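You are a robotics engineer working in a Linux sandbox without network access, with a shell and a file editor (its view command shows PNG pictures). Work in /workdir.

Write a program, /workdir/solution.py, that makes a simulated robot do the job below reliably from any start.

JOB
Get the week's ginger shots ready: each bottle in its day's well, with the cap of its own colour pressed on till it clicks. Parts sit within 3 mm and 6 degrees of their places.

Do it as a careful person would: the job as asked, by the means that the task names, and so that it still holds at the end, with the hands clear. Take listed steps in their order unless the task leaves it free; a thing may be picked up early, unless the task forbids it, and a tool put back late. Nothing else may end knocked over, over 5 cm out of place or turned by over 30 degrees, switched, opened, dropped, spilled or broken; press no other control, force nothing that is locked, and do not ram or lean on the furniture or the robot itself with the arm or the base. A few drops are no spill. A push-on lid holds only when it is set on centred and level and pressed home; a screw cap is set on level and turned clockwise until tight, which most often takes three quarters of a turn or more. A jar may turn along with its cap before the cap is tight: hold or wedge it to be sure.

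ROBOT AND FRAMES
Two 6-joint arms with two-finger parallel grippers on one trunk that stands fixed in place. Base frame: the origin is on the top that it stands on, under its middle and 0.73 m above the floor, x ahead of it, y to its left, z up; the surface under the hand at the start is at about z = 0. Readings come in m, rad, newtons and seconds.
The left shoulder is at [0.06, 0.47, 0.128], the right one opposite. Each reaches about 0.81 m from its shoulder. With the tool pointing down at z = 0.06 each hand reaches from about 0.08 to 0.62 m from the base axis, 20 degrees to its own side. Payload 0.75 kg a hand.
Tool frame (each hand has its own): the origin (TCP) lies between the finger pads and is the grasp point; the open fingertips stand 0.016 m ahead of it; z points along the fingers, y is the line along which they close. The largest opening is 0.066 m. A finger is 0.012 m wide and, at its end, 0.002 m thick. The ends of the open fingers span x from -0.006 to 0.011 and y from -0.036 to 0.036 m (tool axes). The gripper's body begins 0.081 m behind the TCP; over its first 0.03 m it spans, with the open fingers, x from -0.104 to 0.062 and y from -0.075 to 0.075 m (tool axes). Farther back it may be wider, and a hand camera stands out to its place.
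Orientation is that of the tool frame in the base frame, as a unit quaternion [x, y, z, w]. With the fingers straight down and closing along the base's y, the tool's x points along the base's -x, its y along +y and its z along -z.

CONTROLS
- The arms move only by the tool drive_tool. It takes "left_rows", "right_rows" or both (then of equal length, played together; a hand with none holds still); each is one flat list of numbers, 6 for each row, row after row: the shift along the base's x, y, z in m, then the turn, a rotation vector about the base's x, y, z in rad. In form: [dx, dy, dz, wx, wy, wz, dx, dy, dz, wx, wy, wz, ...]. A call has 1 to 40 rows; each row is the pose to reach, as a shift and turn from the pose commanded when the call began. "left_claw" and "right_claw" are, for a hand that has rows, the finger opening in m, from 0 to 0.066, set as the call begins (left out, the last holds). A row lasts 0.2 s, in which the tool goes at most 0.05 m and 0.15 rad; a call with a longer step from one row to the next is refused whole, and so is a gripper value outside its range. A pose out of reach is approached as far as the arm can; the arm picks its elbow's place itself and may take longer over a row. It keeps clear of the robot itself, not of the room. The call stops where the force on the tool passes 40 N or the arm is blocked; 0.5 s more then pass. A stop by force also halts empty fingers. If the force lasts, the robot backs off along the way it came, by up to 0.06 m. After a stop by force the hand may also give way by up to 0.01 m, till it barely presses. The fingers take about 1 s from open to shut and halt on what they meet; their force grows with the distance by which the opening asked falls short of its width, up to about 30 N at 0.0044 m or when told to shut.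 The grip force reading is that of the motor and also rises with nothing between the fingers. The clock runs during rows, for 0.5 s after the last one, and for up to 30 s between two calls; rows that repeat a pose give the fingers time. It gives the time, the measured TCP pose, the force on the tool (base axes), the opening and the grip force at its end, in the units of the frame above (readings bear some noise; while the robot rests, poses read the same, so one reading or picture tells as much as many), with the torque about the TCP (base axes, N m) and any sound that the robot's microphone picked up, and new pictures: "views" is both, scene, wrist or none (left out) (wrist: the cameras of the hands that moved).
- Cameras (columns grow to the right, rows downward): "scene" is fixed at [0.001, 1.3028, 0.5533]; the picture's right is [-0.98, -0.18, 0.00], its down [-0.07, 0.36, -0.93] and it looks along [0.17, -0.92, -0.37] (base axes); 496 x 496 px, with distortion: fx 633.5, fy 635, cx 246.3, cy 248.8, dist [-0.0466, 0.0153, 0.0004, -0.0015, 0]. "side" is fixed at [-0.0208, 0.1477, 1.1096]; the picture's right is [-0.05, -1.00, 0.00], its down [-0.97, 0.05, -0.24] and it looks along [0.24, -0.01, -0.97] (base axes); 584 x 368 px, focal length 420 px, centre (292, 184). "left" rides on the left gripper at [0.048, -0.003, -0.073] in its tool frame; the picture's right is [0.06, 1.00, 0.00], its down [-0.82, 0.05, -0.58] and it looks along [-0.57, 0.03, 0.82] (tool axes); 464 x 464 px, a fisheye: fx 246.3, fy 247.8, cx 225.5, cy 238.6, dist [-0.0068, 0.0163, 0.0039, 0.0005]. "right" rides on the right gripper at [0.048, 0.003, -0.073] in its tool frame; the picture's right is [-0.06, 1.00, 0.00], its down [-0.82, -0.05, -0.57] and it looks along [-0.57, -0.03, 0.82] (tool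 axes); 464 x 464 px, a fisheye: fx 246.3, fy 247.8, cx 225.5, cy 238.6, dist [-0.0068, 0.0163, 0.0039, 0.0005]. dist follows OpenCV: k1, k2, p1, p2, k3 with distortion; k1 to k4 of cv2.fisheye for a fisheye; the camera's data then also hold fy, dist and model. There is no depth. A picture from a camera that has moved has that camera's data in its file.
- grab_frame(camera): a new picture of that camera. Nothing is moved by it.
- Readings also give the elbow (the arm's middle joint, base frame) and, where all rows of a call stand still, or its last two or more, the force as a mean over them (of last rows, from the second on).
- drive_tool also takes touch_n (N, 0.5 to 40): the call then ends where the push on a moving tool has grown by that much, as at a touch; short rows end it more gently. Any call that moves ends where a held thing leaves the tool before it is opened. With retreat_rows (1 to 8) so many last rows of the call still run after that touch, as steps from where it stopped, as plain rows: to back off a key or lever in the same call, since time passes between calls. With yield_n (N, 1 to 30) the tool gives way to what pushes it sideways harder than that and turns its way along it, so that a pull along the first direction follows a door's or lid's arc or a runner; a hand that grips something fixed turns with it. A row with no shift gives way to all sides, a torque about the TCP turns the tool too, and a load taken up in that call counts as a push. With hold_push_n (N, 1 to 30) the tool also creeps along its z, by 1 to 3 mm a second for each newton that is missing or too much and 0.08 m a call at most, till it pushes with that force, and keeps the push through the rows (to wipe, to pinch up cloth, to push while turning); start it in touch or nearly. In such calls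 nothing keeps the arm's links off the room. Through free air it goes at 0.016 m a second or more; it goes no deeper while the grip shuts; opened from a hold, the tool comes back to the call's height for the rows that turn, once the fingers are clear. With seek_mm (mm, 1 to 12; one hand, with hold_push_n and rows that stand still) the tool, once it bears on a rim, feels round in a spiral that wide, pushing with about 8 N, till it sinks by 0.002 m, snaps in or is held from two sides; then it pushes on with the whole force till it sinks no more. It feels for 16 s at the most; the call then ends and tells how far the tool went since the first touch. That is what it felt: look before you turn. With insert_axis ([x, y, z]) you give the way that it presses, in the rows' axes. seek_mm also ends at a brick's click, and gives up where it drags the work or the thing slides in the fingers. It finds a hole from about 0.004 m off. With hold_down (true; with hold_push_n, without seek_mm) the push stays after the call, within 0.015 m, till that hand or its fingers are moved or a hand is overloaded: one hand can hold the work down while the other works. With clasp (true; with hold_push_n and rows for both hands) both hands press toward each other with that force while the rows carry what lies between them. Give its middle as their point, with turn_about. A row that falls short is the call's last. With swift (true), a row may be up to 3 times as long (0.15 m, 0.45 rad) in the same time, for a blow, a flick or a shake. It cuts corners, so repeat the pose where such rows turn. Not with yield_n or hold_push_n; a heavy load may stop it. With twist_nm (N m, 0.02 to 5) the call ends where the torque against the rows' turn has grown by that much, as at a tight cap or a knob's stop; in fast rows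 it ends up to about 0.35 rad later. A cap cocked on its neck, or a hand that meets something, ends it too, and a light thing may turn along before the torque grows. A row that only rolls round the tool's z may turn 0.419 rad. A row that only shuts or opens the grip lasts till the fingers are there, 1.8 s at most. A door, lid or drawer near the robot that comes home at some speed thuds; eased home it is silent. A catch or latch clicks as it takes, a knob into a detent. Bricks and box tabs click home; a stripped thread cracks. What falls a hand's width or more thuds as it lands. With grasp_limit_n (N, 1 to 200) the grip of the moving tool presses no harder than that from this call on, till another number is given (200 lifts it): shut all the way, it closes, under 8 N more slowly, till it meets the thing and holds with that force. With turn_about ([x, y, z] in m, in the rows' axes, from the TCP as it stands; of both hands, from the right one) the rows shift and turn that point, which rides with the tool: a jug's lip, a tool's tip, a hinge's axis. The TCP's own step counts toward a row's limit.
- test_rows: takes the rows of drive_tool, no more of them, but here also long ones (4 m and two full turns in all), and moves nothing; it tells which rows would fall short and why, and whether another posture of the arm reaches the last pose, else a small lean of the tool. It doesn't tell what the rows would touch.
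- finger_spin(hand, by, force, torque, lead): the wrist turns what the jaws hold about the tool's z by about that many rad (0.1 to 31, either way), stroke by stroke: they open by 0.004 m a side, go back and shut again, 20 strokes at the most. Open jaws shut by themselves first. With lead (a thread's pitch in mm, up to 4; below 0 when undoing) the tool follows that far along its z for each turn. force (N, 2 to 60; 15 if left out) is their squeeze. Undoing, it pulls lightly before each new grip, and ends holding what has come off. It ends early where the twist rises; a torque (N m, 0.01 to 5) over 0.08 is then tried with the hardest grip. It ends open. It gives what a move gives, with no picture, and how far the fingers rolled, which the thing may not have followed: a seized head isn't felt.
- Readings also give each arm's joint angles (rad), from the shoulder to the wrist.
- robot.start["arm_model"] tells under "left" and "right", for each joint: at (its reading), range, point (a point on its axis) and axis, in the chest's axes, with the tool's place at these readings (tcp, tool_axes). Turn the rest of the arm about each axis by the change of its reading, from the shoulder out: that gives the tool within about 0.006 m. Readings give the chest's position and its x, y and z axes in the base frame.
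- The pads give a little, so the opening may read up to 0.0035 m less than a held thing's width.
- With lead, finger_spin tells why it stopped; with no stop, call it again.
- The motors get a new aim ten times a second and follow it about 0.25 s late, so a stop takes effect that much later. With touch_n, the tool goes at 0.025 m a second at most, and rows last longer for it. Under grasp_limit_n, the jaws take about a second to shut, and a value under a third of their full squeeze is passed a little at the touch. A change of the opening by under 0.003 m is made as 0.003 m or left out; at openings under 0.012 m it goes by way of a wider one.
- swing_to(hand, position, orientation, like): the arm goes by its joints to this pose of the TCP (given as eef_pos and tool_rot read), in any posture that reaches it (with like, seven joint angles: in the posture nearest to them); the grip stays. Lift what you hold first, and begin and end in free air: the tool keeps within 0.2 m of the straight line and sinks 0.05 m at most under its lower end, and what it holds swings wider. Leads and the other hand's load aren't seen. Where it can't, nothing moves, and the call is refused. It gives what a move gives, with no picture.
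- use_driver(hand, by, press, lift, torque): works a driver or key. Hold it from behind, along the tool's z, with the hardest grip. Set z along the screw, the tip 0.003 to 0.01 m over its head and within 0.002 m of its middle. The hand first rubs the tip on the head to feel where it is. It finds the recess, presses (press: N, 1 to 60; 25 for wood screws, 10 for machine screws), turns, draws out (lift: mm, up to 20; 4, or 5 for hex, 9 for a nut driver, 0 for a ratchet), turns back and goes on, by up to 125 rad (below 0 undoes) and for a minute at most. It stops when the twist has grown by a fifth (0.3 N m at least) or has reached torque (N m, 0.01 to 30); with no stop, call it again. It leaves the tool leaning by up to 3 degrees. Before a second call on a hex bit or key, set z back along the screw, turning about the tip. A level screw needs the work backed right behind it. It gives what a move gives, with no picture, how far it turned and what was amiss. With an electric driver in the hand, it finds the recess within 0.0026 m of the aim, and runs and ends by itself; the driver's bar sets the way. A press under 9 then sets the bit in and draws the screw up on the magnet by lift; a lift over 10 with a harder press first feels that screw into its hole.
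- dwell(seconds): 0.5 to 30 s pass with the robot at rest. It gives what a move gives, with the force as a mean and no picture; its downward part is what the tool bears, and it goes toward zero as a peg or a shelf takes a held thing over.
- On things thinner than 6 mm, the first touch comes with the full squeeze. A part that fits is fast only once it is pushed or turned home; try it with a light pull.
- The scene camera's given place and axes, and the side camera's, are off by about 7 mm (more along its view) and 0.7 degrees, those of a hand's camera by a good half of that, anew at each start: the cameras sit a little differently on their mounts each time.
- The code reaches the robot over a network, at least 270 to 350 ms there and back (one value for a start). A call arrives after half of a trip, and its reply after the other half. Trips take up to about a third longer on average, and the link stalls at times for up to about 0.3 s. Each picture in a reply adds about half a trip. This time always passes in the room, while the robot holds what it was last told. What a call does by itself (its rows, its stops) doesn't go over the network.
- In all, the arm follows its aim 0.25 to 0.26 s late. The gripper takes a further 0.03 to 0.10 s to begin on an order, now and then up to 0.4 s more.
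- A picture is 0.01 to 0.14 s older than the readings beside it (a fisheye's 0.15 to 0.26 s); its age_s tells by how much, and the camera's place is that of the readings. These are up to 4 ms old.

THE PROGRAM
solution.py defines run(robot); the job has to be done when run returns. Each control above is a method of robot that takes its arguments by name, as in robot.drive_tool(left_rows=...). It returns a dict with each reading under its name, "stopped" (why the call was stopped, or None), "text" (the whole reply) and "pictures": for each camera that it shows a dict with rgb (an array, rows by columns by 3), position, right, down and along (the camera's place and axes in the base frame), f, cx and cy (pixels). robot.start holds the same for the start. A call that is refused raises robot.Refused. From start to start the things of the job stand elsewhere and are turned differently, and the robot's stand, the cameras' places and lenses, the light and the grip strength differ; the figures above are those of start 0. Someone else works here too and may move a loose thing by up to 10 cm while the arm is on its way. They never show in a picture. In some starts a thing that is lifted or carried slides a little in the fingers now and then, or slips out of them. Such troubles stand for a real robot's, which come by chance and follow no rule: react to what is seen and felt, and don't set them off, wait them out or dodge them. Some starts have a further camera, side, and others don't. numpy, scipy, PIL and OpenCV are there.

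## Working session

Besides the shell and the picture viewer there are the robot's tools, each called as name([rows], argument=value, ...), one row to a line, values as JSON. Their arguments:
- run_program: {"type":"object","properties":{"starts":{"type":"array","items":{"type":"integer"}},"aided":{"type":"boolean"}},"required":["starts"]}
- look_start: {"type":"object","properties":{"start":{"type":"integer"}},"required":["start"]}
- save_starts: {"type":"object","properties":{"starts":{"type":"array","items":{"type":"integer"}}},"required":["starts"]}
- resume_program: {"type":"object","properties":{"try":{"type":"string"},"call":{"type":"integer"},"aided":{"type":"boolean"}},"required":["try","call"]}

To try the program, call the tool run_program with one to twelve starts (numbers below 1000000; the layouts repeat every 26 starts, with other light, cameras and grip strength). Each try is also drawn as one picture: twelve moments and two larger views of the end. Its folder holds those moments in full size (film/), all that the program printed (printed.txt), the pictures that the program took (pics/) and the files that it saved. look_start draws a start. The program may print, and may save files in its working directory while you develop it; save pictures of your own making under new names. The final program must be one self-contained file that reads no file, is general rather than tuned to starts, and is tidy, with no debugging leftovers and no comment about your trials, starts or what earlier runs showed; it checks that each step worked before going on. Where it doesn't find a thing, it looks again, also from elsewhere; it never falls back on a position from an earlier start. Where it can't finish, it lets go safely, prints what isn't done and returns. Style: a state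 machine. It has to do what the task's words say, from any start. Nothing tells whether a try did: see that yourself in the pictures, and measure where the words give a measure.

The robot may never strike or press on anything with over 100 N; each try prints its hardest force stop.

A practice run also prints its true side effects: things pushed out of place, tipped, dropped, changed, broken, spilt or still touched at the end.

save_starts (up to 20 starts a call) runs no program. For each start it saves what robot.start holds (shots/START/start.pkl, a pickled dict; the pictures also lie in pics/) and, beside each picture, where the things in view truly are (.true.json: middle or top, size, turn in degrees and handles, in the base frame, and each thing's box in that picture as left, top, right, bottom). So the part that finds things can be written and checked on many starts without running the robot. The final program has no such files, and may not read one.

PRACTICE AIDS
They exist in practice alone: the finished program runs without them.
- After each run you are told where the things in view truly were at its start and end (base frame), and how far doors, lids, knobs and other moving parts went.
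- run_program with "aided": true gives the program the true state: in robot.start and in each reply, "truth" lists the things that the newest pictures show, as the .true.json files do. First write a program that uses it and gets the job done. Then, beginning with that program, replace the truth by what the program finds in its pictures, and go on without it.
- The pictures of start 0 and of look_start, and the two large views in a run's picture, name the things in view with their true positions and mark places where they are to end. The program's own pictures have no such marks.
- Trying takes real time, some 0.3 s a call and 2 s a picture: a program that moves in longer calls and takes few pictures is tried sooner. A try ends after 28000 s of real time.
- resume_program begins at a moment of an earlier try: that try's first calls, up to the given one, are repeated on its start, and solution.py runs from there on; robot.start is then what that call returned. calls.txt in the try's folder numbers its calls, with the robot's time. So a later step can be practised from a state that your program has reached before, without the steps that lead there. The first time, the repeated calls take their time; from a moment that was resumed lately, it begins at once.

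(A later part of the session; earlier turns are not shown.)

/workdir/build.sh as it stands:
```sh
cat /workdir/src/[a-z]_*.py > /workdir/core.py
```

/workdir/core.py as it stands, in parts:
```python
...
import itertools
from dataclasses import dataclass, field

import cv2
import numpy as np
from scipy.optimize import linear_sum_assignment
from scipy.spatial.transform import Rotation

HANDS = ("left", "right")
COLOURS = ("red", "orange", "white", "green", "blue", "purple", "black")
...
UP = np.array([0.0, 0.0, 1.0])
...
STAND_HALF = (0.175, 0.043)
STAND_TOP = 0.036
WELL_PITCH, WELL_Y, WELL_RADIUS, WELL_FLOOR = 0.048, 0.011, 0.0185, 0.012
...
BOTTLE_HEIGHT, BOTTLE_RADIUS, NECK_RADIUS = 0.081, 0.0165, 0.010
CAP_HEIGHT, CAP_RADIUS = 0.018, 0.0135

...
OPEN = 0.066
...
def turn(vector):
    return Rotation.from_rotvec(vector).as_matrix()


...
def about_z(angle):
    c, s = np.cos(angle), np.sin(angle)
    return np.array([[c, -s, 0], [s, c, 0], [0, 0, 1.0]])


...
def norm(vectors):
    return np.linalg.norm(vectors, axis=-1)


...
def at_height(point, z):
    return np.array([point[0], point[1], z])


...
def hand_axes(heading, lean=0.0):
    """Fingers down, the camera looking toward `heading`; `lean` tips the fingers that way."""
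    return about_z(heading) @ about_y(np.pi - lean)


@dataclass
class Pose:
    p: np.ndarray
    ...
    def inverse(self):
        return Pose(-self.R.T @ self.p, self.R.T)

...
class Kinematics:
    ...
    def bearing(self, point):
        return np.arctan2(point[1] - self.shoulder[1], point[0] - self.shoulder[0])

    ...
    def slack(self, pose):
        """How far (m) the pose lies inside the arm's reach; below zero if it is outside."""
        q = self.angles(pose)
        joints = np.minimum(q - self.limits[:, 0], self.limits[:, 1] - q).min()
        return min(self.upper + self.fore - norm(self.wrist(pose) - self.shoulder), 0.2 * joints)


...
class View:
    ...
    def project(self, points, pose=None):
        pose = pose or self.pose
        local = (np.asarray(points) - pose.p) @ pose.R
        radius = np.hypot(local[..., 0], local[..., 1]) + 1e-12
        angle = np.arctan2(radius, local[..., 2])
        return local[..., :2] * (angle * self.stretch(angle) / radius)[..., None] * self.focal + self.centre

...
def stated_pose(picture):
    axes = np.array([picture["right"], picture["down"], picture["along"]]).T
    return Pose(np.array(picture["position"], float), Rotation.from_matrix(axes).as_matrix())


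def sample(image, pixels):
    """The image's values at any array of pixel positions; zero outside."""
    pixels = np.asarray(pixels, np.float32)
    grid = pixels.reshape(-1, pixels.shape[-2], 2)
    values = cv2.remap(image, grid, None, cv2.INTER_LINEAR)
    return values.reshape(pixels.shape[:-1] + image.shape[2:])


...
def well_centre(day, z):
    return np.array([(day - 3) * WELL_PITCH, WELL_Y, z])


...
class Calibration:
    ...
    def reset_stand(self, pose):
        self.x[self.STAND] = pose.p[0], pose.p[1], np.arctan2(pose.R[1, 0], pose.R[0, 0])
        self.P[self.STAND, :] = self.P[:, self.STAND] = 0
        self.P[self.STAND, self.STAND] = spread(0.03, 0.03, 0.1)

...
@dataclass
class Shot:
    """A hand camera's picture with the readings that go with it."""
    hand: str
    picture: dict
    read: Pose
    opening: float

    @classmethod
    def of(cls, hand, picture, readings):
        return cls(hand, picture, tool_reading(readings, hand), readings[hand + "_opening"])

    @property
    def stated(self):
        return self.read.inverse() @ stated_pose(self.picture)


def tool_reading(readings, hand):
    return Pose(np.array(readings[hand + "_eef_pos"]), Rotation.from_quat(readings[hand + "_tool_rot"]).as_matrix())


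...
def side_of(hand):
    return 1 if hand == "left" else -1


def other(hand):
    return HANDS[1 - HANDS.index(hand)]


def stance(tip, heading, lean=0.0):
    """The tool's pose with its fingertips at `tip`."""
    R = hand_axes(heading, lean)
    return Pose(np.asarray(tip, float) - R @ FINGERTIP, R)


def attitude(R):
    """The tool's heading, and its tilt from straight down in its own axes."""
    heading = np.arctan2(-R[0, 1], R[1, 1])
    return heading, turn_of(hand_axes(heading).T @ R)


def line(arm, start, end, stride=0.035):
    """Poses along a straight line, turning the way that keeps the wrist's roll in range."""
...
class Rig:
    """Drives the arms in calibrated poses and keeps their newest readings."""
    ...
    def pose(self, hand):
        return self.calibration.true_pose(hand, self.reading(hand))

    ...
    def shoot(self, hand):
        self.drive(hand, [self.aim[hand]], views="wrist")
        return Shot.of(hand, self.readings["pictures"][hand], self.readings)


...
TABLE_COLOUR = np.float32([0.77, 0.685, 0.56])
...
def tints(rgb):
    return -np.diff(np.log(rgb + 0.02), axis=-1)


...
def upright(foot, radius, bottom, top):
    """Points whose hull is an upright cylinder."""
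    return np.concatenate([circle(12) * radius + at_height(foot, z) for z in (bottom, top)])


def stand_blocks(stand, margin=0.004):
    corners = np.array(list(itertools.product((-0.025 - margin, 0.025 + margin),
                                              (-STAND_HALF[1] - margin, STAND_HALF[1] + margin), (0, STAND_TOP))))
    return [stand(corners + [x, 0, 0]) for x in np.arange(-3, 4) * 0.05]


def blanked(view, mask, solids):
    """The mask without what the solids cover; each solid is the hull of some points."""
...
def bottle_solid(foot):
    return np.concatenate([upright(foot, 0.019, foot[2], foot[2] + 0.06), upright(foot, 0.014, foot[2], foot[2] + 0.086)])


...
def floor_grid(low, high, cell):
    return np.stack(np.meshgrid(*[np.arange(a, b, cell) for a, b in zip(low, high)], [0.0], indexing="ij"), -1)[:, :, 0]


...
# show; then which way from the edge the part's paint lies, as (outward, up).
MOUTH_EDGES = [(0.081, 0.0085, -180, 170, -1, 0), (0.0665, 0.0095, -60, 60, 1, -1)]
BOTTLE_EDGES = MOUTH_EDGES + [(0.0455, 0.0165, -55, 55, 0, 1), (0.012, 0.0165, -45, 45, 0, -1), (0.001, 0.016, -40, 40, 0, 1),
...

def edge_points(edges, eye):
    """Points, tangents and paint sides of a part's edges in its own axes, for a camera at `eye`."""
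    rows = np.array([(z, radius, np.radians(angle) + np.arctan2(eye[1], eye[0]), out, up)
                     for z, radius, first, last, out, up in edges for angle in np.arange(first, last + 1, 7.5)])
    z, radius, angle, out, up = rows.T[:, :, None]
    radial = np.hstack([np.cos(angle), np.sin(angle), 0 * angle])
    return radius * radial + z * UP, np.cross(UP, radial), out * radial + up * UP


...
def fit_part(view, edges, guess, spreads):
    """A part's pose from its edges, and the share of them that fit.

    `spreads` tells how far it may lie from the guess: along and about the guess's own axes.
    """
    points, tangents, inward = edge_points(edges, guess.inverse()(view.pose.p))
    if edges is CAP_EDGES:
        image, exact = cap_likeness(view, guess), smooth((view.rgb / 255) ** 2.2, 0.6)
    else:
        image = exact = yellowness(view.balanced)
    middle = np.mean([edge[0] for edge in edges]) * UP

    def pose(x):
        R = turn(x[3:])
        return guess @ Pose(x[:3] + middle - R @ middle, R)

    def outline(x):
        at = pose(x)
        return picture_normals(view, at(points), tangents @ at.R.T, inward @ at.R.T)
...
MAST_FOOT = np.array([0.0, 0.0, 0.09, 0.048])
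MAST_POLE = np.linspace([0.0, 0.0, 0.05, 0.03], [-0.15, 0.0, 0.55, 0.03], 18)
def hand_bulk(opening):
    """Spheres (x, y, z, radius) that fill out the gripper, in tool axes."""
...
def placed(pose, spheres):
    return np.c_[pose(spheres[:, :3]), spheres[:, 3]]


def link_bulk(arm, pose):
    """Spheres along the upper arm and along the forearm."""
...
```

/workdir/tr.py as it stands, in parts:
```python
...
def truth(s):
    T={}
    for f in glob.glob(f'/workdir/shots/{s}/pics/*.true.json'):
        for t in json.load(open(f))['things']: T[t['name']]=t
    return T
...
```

```bash
cd /workdir; python - <<'EOF'
s=open('src/d_shape.py').read()
a=s.index('MOUTH_EDGES ='); b=s.index('def edge_points')
s=s[:a]+'''MOUTH_EDGES = ((BOTTLE_HEIGHT, 0.0081, -180, 175, -1, 0), (0.066, 0.0099, -60, 60, 1, -1))
BOTTLE_EDGES = MOUTH_EDGES + ((0.0515, BOTTLE_RADIUS, -55, 55, 0, 1), (0.015, BOTTLE_RADIUS, -45, 45, 0, -1),
                              (-0.001, 0.0163, -40, 40, 0, 1),
                              (0.056, BOTTLE_RADIUS, 85, 115, -1, 0), (0.056, BOTTLE_RADIUS, -115, -85, -1, 0))
CAP_EDGES = ((CAP_HEIGHT, CAP_RADIUS, 85, 275, -1, 0), (0.0, CAP_RADIUS, -65, 65, -1, 1))


@dataclass(frozen=True)
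class Kind:
    name: str
    height: float
    radius: float
    grip_height: float
    opening: float
    edges: tuple


BOTTLE = Kind("bottle", BOTTLE_HEIGHT, BOTTLE_RADIUS, 0.040, 0.060, BOTTLE_EDGES)
CAP = Kind("cap", CAP_HEIGHT, CAP_RADIUS, 0.006, 0.050, CAP_EDGES)


'''+s[b:]
s=s.replace("    middle = np.mean(","    spreads = np.r_[spreads, 1e-4]\n    middle = np.mean(")
s=s.replace("along and about the guess's own axes.","along the guess's x, y and z, and about its x and y.")
open('src/d_shape.py','w').write(s)

s=open('src/b_cal.py').read()
a=s.index('@dataclass\nclass Shot'); b=s.index('def tool_reading')
s=s[:a]+'''class Shot:
    """A hand camera's picture with the readings that go with it."""

    def __init__(self, hand, readings):
        self.hand, self.picture, self.opening = hand, readings["pictures"][hand], readings[hand + "_opening"]
        self.poses = {each: tool_reading(readings, each) for each in HANDS}
        self.read = self.poses[hand]
        self.stated = self.read.inverse() @ stated_pose(self.picture)


'''+s[b:]
open('src/b_cal.py','w').write(s)
s=open('src/c_rig.py').read()
s=s.replace('Shot.of(hand, self.readings["pictures"][hand], self.readings)','Shot(hand, self.readings)')
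open('src/c_rig.py','w').write(s)

s=open('src/e_room.py').read()
s+='''

# ---------------------------------------------------------------- planning

AREA, MAP_CELL = ((-0.3, -0.8), (0.85, 0.8)), 0.01
HOVER, CARRY, HIGH = 0.135, 0.13, 0.285
LEANS = np.radians([0, 12, -12, 24, -24, 36, -36])
TWISTS = np.radians(np.arange(-150, 151, 15))
TOO_RISKY = 12.0


def cylinder_gap(points, cylinders):
    """Each point's distance to the nearest of some upright cylinders (x, y, top, radius)."""
    aside = norm(points[..., None, :2] - cylinders[:, :2]) - cylinders[:, 3]
    above = points[..., None, 2] - cylinders[:, 2]
    return (np.hypot(np.maximum(aside, 0), np.maximum(above, 0)) + np.minimum(np.maximum(aside, above), 0)).min(-1)


def sphere_gap(points, spheres):
    return (cdist(points.reshape(-1, 3), spheres[:, :3]) - spheres[:, 3]).min(1).reshape(points.shape[:-1])


def shortfall(value, wanted, scale):
    return (np.maximum(wanted - value, 0) / scale) ** 2


@dataclass
class Leg:
    """One carry: which hand takes the part how, and where to; no `spot` means to its place."""
    hand: str
    heading: float
    lean: float
    spot: np.ndarray
    risk: float


class Room:
    """What stands on the table, and moves that keep clear of it."""

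    def __init__(self, rig):
        self.rig = rig
        self.places = {}
        self.filled, self.capped = set(), set()
        self.cells = floor_grid(*AREA, MAP_CELL)
        self.bare = np.zeros(self.cells.shape[:2])
        self.walls = np.ones(self.cells.shape[:2])

    @property
    def stand(self):
        return self.rig.calibration.stand()

    def seat(self, kind, day):
        """Where a part's foot is when the part is in its place."""
        return self.stand(well_centre(day, WELL_FLOOR if kind is BOTTLE else CAP_SEAT))

    def bottles(self):
        return ([foot for (kind, _), foot in self.places.items() if kind is BOTTLE]
                + [self.seat(BOTTLE, day) for day in self.filled])

    def solids(self):
        return stand_blocks(self.stand) + [bottle_solid(foot) for foot in self.bottles()]

    def off_stand(self, points, margin):
        return (abs(self.stand.inverse()(points)[..., :2]) > np.add(STAND_HALF, margin)).any(-1)

    def map_table(self, views):
        """Finds where the table is bare; all else that isn't known is taken as a tall wall."""
        known = self.solids() + [upright(foot, 0.02, 0, kind.height) for (kind, _), foot in self.places.items()]
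        bare, seen = np.zeros((2,) + self.bare.shape, bool)
        for view in views:
            pixels = view.project(self.cells)
            shown = (sample(blanked(view, view.mask, known), pixels) > 0.99) & (norm(self.cells - view.pose.p) < 0.65)
            rgb = sample(view.balanced, pixels)
            red, blue = np.moveaxis(tints(rgb) - tints(TABLE_COLOUR), -1, 0)
            bare |= shown & (abs(red) < 0.04) & (blue > -0.05) & (blue < 0.2) & (rgb[..., 1] > 0.36)
            seen |= shown
        walls = ndimage.binary_closing(ndimage.binary_opening(seen & ~bare, np.ones((4, 4))), np.ones((5, 5)))
        self.walls = MAP_CELL * (ndimage.distance_transform_edt(~walls) - ndimage.distance_transform_edt(walls))
        self.bare = MAP_CELL * ndimage.distance_transform_edt(bare | (cdist(
            self.cells.reshape(-1, 3), [[9, 9, 9], *self.places.values()]).min(1) < 0.035).reshape(bare.shape))

    @staticmethod
    def read_map(values, points):
        index = np.moveaxis((points[..., :2] - AREA[0]) / MAP_CELL, -1, 0)
        return ndimage.map_coordinates(values, index, order=1, mode="nearest")

    def gap(self, points, without=()):
        """Each point's distance to the stand, the parts and the robot's feet."""
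        rows = [MAST_FOOT]
        for arm in self.rig.arms.values():
            x, y, _ = arm.shoulder
            rows += [(x, y, 0.012, 0.10), (x, y, 0.2, 0.06), (x - 0.14, y, 0.09, 0.07)]
        things = {**self.places, **{(BOTTLE, day): self.seat(BOTTLE, day) for day in self.filled},
                  **{(CAP, day): self.seat(CAP, day) for day in self.capped}}
        for (kind, day), (x, y, z) in things.items():
            if (kind, day) not in without:
                rows += [(x, y, z + min(kind.height, 0.062), kind.radius), (x, y, z + kind.height, NECK_RADIUS)]
        outside = abs(self.stand.inverse()(points)) - [*STAND_HALF, STAND_TOP]
        to_stand = norm(np.maximum(outside, 0)) + np.minimum(outside.max(-1), 0)
        return np.minimum(to_stand, cylinder_gap(points, np.array(rows)))

    def risks(self, hand, poses, bulk, without=()):
        """A measure for each pose of how near it comes to touching something or to the reach's end."""
        arm, idle = self.rig.arms[hand], other(hand)
        risks = shortfall(np.array([arm.slack(pose) for pose in poses]), 0.04, 0.008)
        within = np.flatnonzero(risks < 60)
        if len(within):
            body = np.array([placed(poses[i], bulk) for i in within])
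            whole = np.concatenate([body, [link_bulk(arm, poses[i])[1] for i in within]], 1)
            far_arm = np.concatenate([*link_bulk(self.rig.arms[idle], self.rig.pose(idle)),
                                      placed(self.rig.pose(idle), hand_bulk(OPEN))[::3]])
            things = (self.gap(body[..., :3], without) - body[..., 3]).min(1)
            robot = (sphere_gap(whole[..., :3], np.concatenate([MAST_POLE, far_arm])) - whole[..., 3]).min(1)
            walls = (np.maximum(self.read_map(self.walls, body), body[..., 2] - 0.26) - body[..., 3]).min(1)
            risks[within] += shortfall(things, 0.022, 0.007) + shortfall(robot, 0.03, 0.009) + shortfall(walls, 0.02, 0.025)
        return risks

    def site_risks(self, hand, part, foot, opening):
        """The risk of taking or leaving a part at `foot`, for each lean and twist."""
        kind, day = part
        arm, low = self.rig.arms[hand], foot[2] + kind.grip_height
        heights = low, low + 0.03, max(CARRY + kind.grip_height, low + 0.06)
        poses = [stance(at_height(foot, z), arm.bearing(foot) + twist, lean) for lean in LEANS for twist in TWISTS for z in heights]
        risks = self.risks(hand, poses, hand_bulk(opening), [part] + [(BOTTLE, day)] * (kind is CAP and foot[2] > STAND_TOP))
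        return risks.reshape(len(LEANS), len(TWISTS), 3).max(2) + (LEANS[:, None] / 0.35) ** 2 + 0.05 * TWISTS ** 2

    def relay_spots(self, part, count=5):
        """Free places on the table that both hands can reach, the best first."""
        spots = floor_grid((0.06, -0.2), (0.46, 0.2), 0.01).reshape(-1, 3)
        span = np.max([norm((spots - arm.shoulder)[:, :2]) for arm in self.rig.arms.values()], 0)
        room = np.minimum(self.gap(spots + 0.01 * UP, [part]), self.read_map(self.walls, spots) - 0.03)
        merit = np.minimum(room, 0.085) - 0.7 * np.maximum(span - 0.51, 0)
        merit[(room < 0.036) | (self.read_map(self.bare, spots) < 0.025)] = -np.inf
        chosen = []
        while len(chosen) < count and merit.max() > -np.inf:
            chosen.append(spots[np.argmax(merit)])
            merit[norm(spots - chosen[-1]) < 0.04] = -np.inf
        return chosen

    def plan(self, part, may_relay=True):
        """The first leg of the safest way to bring a part to its place."""
        kind, foot = part[0], self.places[part]
        here, there = ({hand: self.site_risks(hand, part, place, opening) for hand in HANDS}
                       for place, opening in ((foot, kind.opening), (self.room_for(part), release_opening(kind))))

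        def best_leg(starts, ends, start, spot):
            legs = []
            for hand in HANDS:
                total = starts[hand].min(1) + ends[hand].min(1)
                lean = np.argmin(total)
                heading = self.rig.arms[hand].bearing(start) + TWISTS[np.argmin(starts[hand][lean])]
                legs.append(Leg(hand, heading, LEANS[lean], spot, total[lean]))
            return min(legs, key=lambda leg: leg.risk)

        best = best_leg(here, there, foot, None)
        for spot in self.relay_spots(part) if may_relay else ():
            if best.risk > 4.0:
                between = {hand: self.site_risks(hand, part, spot, kind.opening) for hand in HANDS}
                leg = best_leg(here, between, foot, spot)
                leg.risk = max(leg.risk, best_leg(between, there, spot, None).risk) + 2.5
                best = min(best, leg, key=lambda each: each.risk)
        return best

    def route(self, hand, goal, bulk):
        """The poses to pass through on the safest way to the goal."""
        arm, start = self.rig.arms[hand], self.rig.pose(hand)

        def cost(stops):
            poses = [pose for a, b in zip([start] + stops, stops) for pose in line(arm, a, b, 0.025)]
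            return self.risks(hand, poses, bulk).max() + 0.02 * len(poses), len(poses)

        direct, count = cost([goal])
        if direct - 0.02 * count < self.risks(hand, [start, goal], bulk).max() + 0.5:
            return [goal]
        routes = [[goal]]
        for (x, y), z, end in itertools.product([(0.22, 0.15), (0.22, 0.3), (0.13, 0.22), (0.3, 0.42), (0.32, 0.25)],
                                                (0.19, 0.25, 0.3), (start, goal)):
            via, (heading, tilt) = np.array([x, y * side_of(hand), z]), attitude(end.R)
            routes.append([Pose(via, hand_axes(heading + arm.bearing(via) - arm.bearing(end.p)) @ turn(tilt)), goal])
        return min(routes, key=lambda stops: cost(stops)[0])


def release_opening(kind):
    return 2 * kind.radius + 0.016
'''
s=s.replace("self.room_for(part)","self.seat(*part)")
open('src/e_room.py','w').write(s)
s=open('src/a_base.py').read()
s=s.replace("from scipy.optimize","from scipy import ndimage\nfrom scipy.optimize").replace("from scipy.spatial.transform","from scipy.spatial.distance import cdist\nfrom scipy.spatial.transform")
s=s.replace("CAP_HEIGHT, CAP_RADIUS = 0.018, 0.0135","CAP_HEIGHT, CAP_RADIUS, CAP_SEAT = 0.018, 0.0135, 0.080").replace("from dataclasses import dataclass, field","from dataclasses import dataclass\nfrom enum import Enum, auto")
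open('src/a_base.py','w').write(s)
EOF
sh build.sh; cat > t14.py <<'EOF'
import core
class OldShot: pass
from tr import *
from core import *
import time,sys
class Fake:
    def __init__(s,st): s.start=st
def mk(i):
    st=start(i); T=truth(i); rig=Rig(Fake(st)); m=T['marble shot stand']
    rig.calibration.reset_stand(Pose(np.r_[m['centre'][:2],0],about_z(np.radians(m['yaw']))))
    rig.readings=dict(st)
    for h in HANDS:
        p=stance((.26,.52*side_of(h),HIGH),0); rig.readings[h+'_eef_pos']=p.p; rig.readings[h+'_tool_rot']=Rotation.from_matrix(p.R).as_quat()
    room=Room(rig); room.bare[:]=1
    if 'leaflet' in T:
        l=T['leaflet']; loc=Pose(np.r_[l['centre'][:2],0],about_z(np.radians(l['yaw']))).inverse()(room.cells); w=(abs(loc[...,0])<.22)&(abs(loc[...,1])<.1)
        room.walls=MAP_CELL*(ndimage.distance_transform_edt(~w)-ndimage.distance_transform_edt(w))
    for k,n in((BOTTLE,'shot bottle'),(CAP,'bottle cap')):
        for d,c in enumerate(COLOURS):
            if f'{c} {n}' in T: room.places[k,d]=np.r_[T[f'{c} {n}']['centre'][:2],0]
    return room
if __name__=='__main__':
  for i in map(int,sys.argv[1:]):
    room=mk(i); t=time.time(); out=[]
    for k in (BOTTLE,CAP):
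        for d in range(7):
            if (k,d) not in room.places: continue
            s=''
            for n in range(3):
                leg=room.plan((k,d),n<2); s+=f"{leg.hand[0]}{round(np.degrees(leg.lean)) or ''}"+(f"({leg.risk:.0f})" if leg.risk>(3 if leg.spot is None else 5.5) else '')
                if leg.spot is None: break
                room.places[k,d]=leg.spot
            del room.places[k,d]; (room.filled if k is BOTTLE else room.capped).add(d); out.append(s)
    print(i,f'{time.time()-t:.0f}s',*out,flush=True)
EOF
(python t14.py $(seq 0 12) > o1.txt &  python t14.py $(seq 13 25) > o2.txt; wait); cat o1.txt o2.txt
```

```text
Traceback (most recent call last):
  File "/workdir/t14.py", line 30, in <module>
    leg=room.plan((k,d),n<2); s+=f"{leg.hand[0]}{round(np.degrees(leg.lean)) or ''}"+(f"({leg.risk:.0f})" if leg.risk>(3 if leg.spot is None else 5.5) else '')
  File "/workdir/core.py", line 1102, in plan
    here, there = ({hand: self.site_risks(hand, part, place, opening) for hand in HANDS}
    ^^^^^^^^^^^
  File "/workdir/core.py", line 1102, in <genexpr>
    here, there = ({hand: self.site_risks(hand, part, place, opening) for hand in HANDS}
                          ~~~~~~~~~~~~~~~^^^^^^^^^^^^^^^^^^^^^^^^^^^^
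  File "/workdir/core.py", line 1083, in site_risks
    risks = self.risks(hand, poses, hand_bulk(opening), [part] + [(BOTTLE, day)] * (kind is CAP and foot[2] > STAND_TOP))
                                                                 ~~~~~~~~~~~~~~~~^~~~~~~~~~~~~~~~~~~~~~~~~~~~~~~~~~~~~~~
TypeError: can't multiply sequence by non-int of type 'numpy.bool'
Traceback (most recent call last):
  File "/workdir/t14.py", line 30, in <module>
    leg=room.plan((k,d),n<2); s+=f"{leg.hand[0]}{round(np.degrees(leg.lean)) or ''}"+(f"({leg.risk:.0f})" if leg.risk>(3 if leg.spot is None else 5.5) else '')
  File "/workdir/core.py", line 1102, in plan
    here, there = ({hand: self.site_risks(hand, part, place, opening) for hand in HANDS}
    ^^^^^^^^^^^
  File "/workdir/core.py", line 1102, in <genexpr>
    here, there = ({hand: self.site_risks(hand, part, place, opening) for hand in HANDS}
                          ~~~~~~~~~~~~~~~^^^^^^^^^^^^^^^^^^^^^^^^^^^^
  File "/workdir/core.py", line 1083, in site_risks
    risks = self.risks(hand, poses, hand_bulk(opening), [part] + [(BOTTLE, day)] * (kind is CAP and foot[2] > STAND_TOP))
                                                                 ~~~~~~~~~~~~~~~~^~~~~~~~~~~~~~~~~~~~~~~~~~~~~~~~~~~~~~~
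TypeError: can't multiply sequence by non-int of type 'numpy.bool'
```

```bash
cd /workdir; python - <<'EOF'
s=open('src/e_room.py').read()
s=s.replace("        risks = self.risks(hand, poses, hand_bulk(opening), [part] + [(BOTTLE, day)] * (kind is CAP and foot[2] > STAND_TOP))",
"        risks = self.risks(hand, poses, hand_bulk(opening), [part, (BOTTLE, day)] if foot[2] > STAND_TOP else [part])")
open('src/e_room.py','w').write(s)
EOF
sh build.sh; export OMP_NUM_THREADS=1 OPENBLAS_NUM_THREADS=1; (python t14.py $(seq 0 12) > o1.txt &  python t14.py $(seq 13 25) > o2.txt; wait); cat o1.txt o2.txt
```

```text
0 7s lr lr l12 l l l l r r r-12 r12 r24(3) rl rl
1 6s lr lr lr r l l l r r r r-24(4) r l-12 r24
2 6s l l l l l r12 r12 rl rl l r24 r12 r r
3 9s lr lr lr lr lr r lr r r r r-12(7) lr r r
4 7s lr l-12r r12 lr lr lr lr r r r r r r r
5 6s l l l l l l l r24(4) rl l l24(3) rl rl l
6 8s l l l l12 l-12r lr lr r12 r r l12 r r r
7 6s l l l l12 lr lr r24(4) r24 r12 r l12 r r r-12
8 6s rl r12 r r r r r l l l12 l-24(3) l24(4) lr lr
9 7s l l l12 lr l12r lr r24(4) l r12 r r r r r
10 6s l12 l l l l l l24(4) r r l r12 l rl l12
11 7s l l12 r24(5) lr lr lr lr r24 r12 r r r r12(3) r-12
12 7s l l l l r24(4) lr lr rl rl r24 r12 r r r
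13 6s lr lr lr l12 l l l r r r r l r24 rl
14 6s r r lr lr r12 lr lr r-12(3) r r r r r r
15 8s l l l12 r l12r12 l12r12 l12r12 r12 r r r r12 r r-12
16 6s l l l l l l12 r24(4) r12l12 r24(3) r12 r12 r r r
17 6s l12r l12r l12r l12r l12 l l r r r r r r r
18 7s l l l l l l12 lr rl rl rl l r12 r r12
19 5s lr lr r12 lr l12(4) l l r r r r r r r12
20 7s l l l l l l12 lr r12l12 r12l12 r24 l r r r
21 6s l l r12 lr lr lr lr r24 r12 r r r r r
22 6s l l r24(4) l12 r lr lr r24 r12 r-12 r r r r
23 5s l l l l l l l12 rl rl l l24 r12 r r
24 8s l-24(6)r12 lr lr lr lr lr l12 r r r r r12 r r12
25 6s l l r-12 l l12 l24(4) r rl r24 r12 r r r r
```

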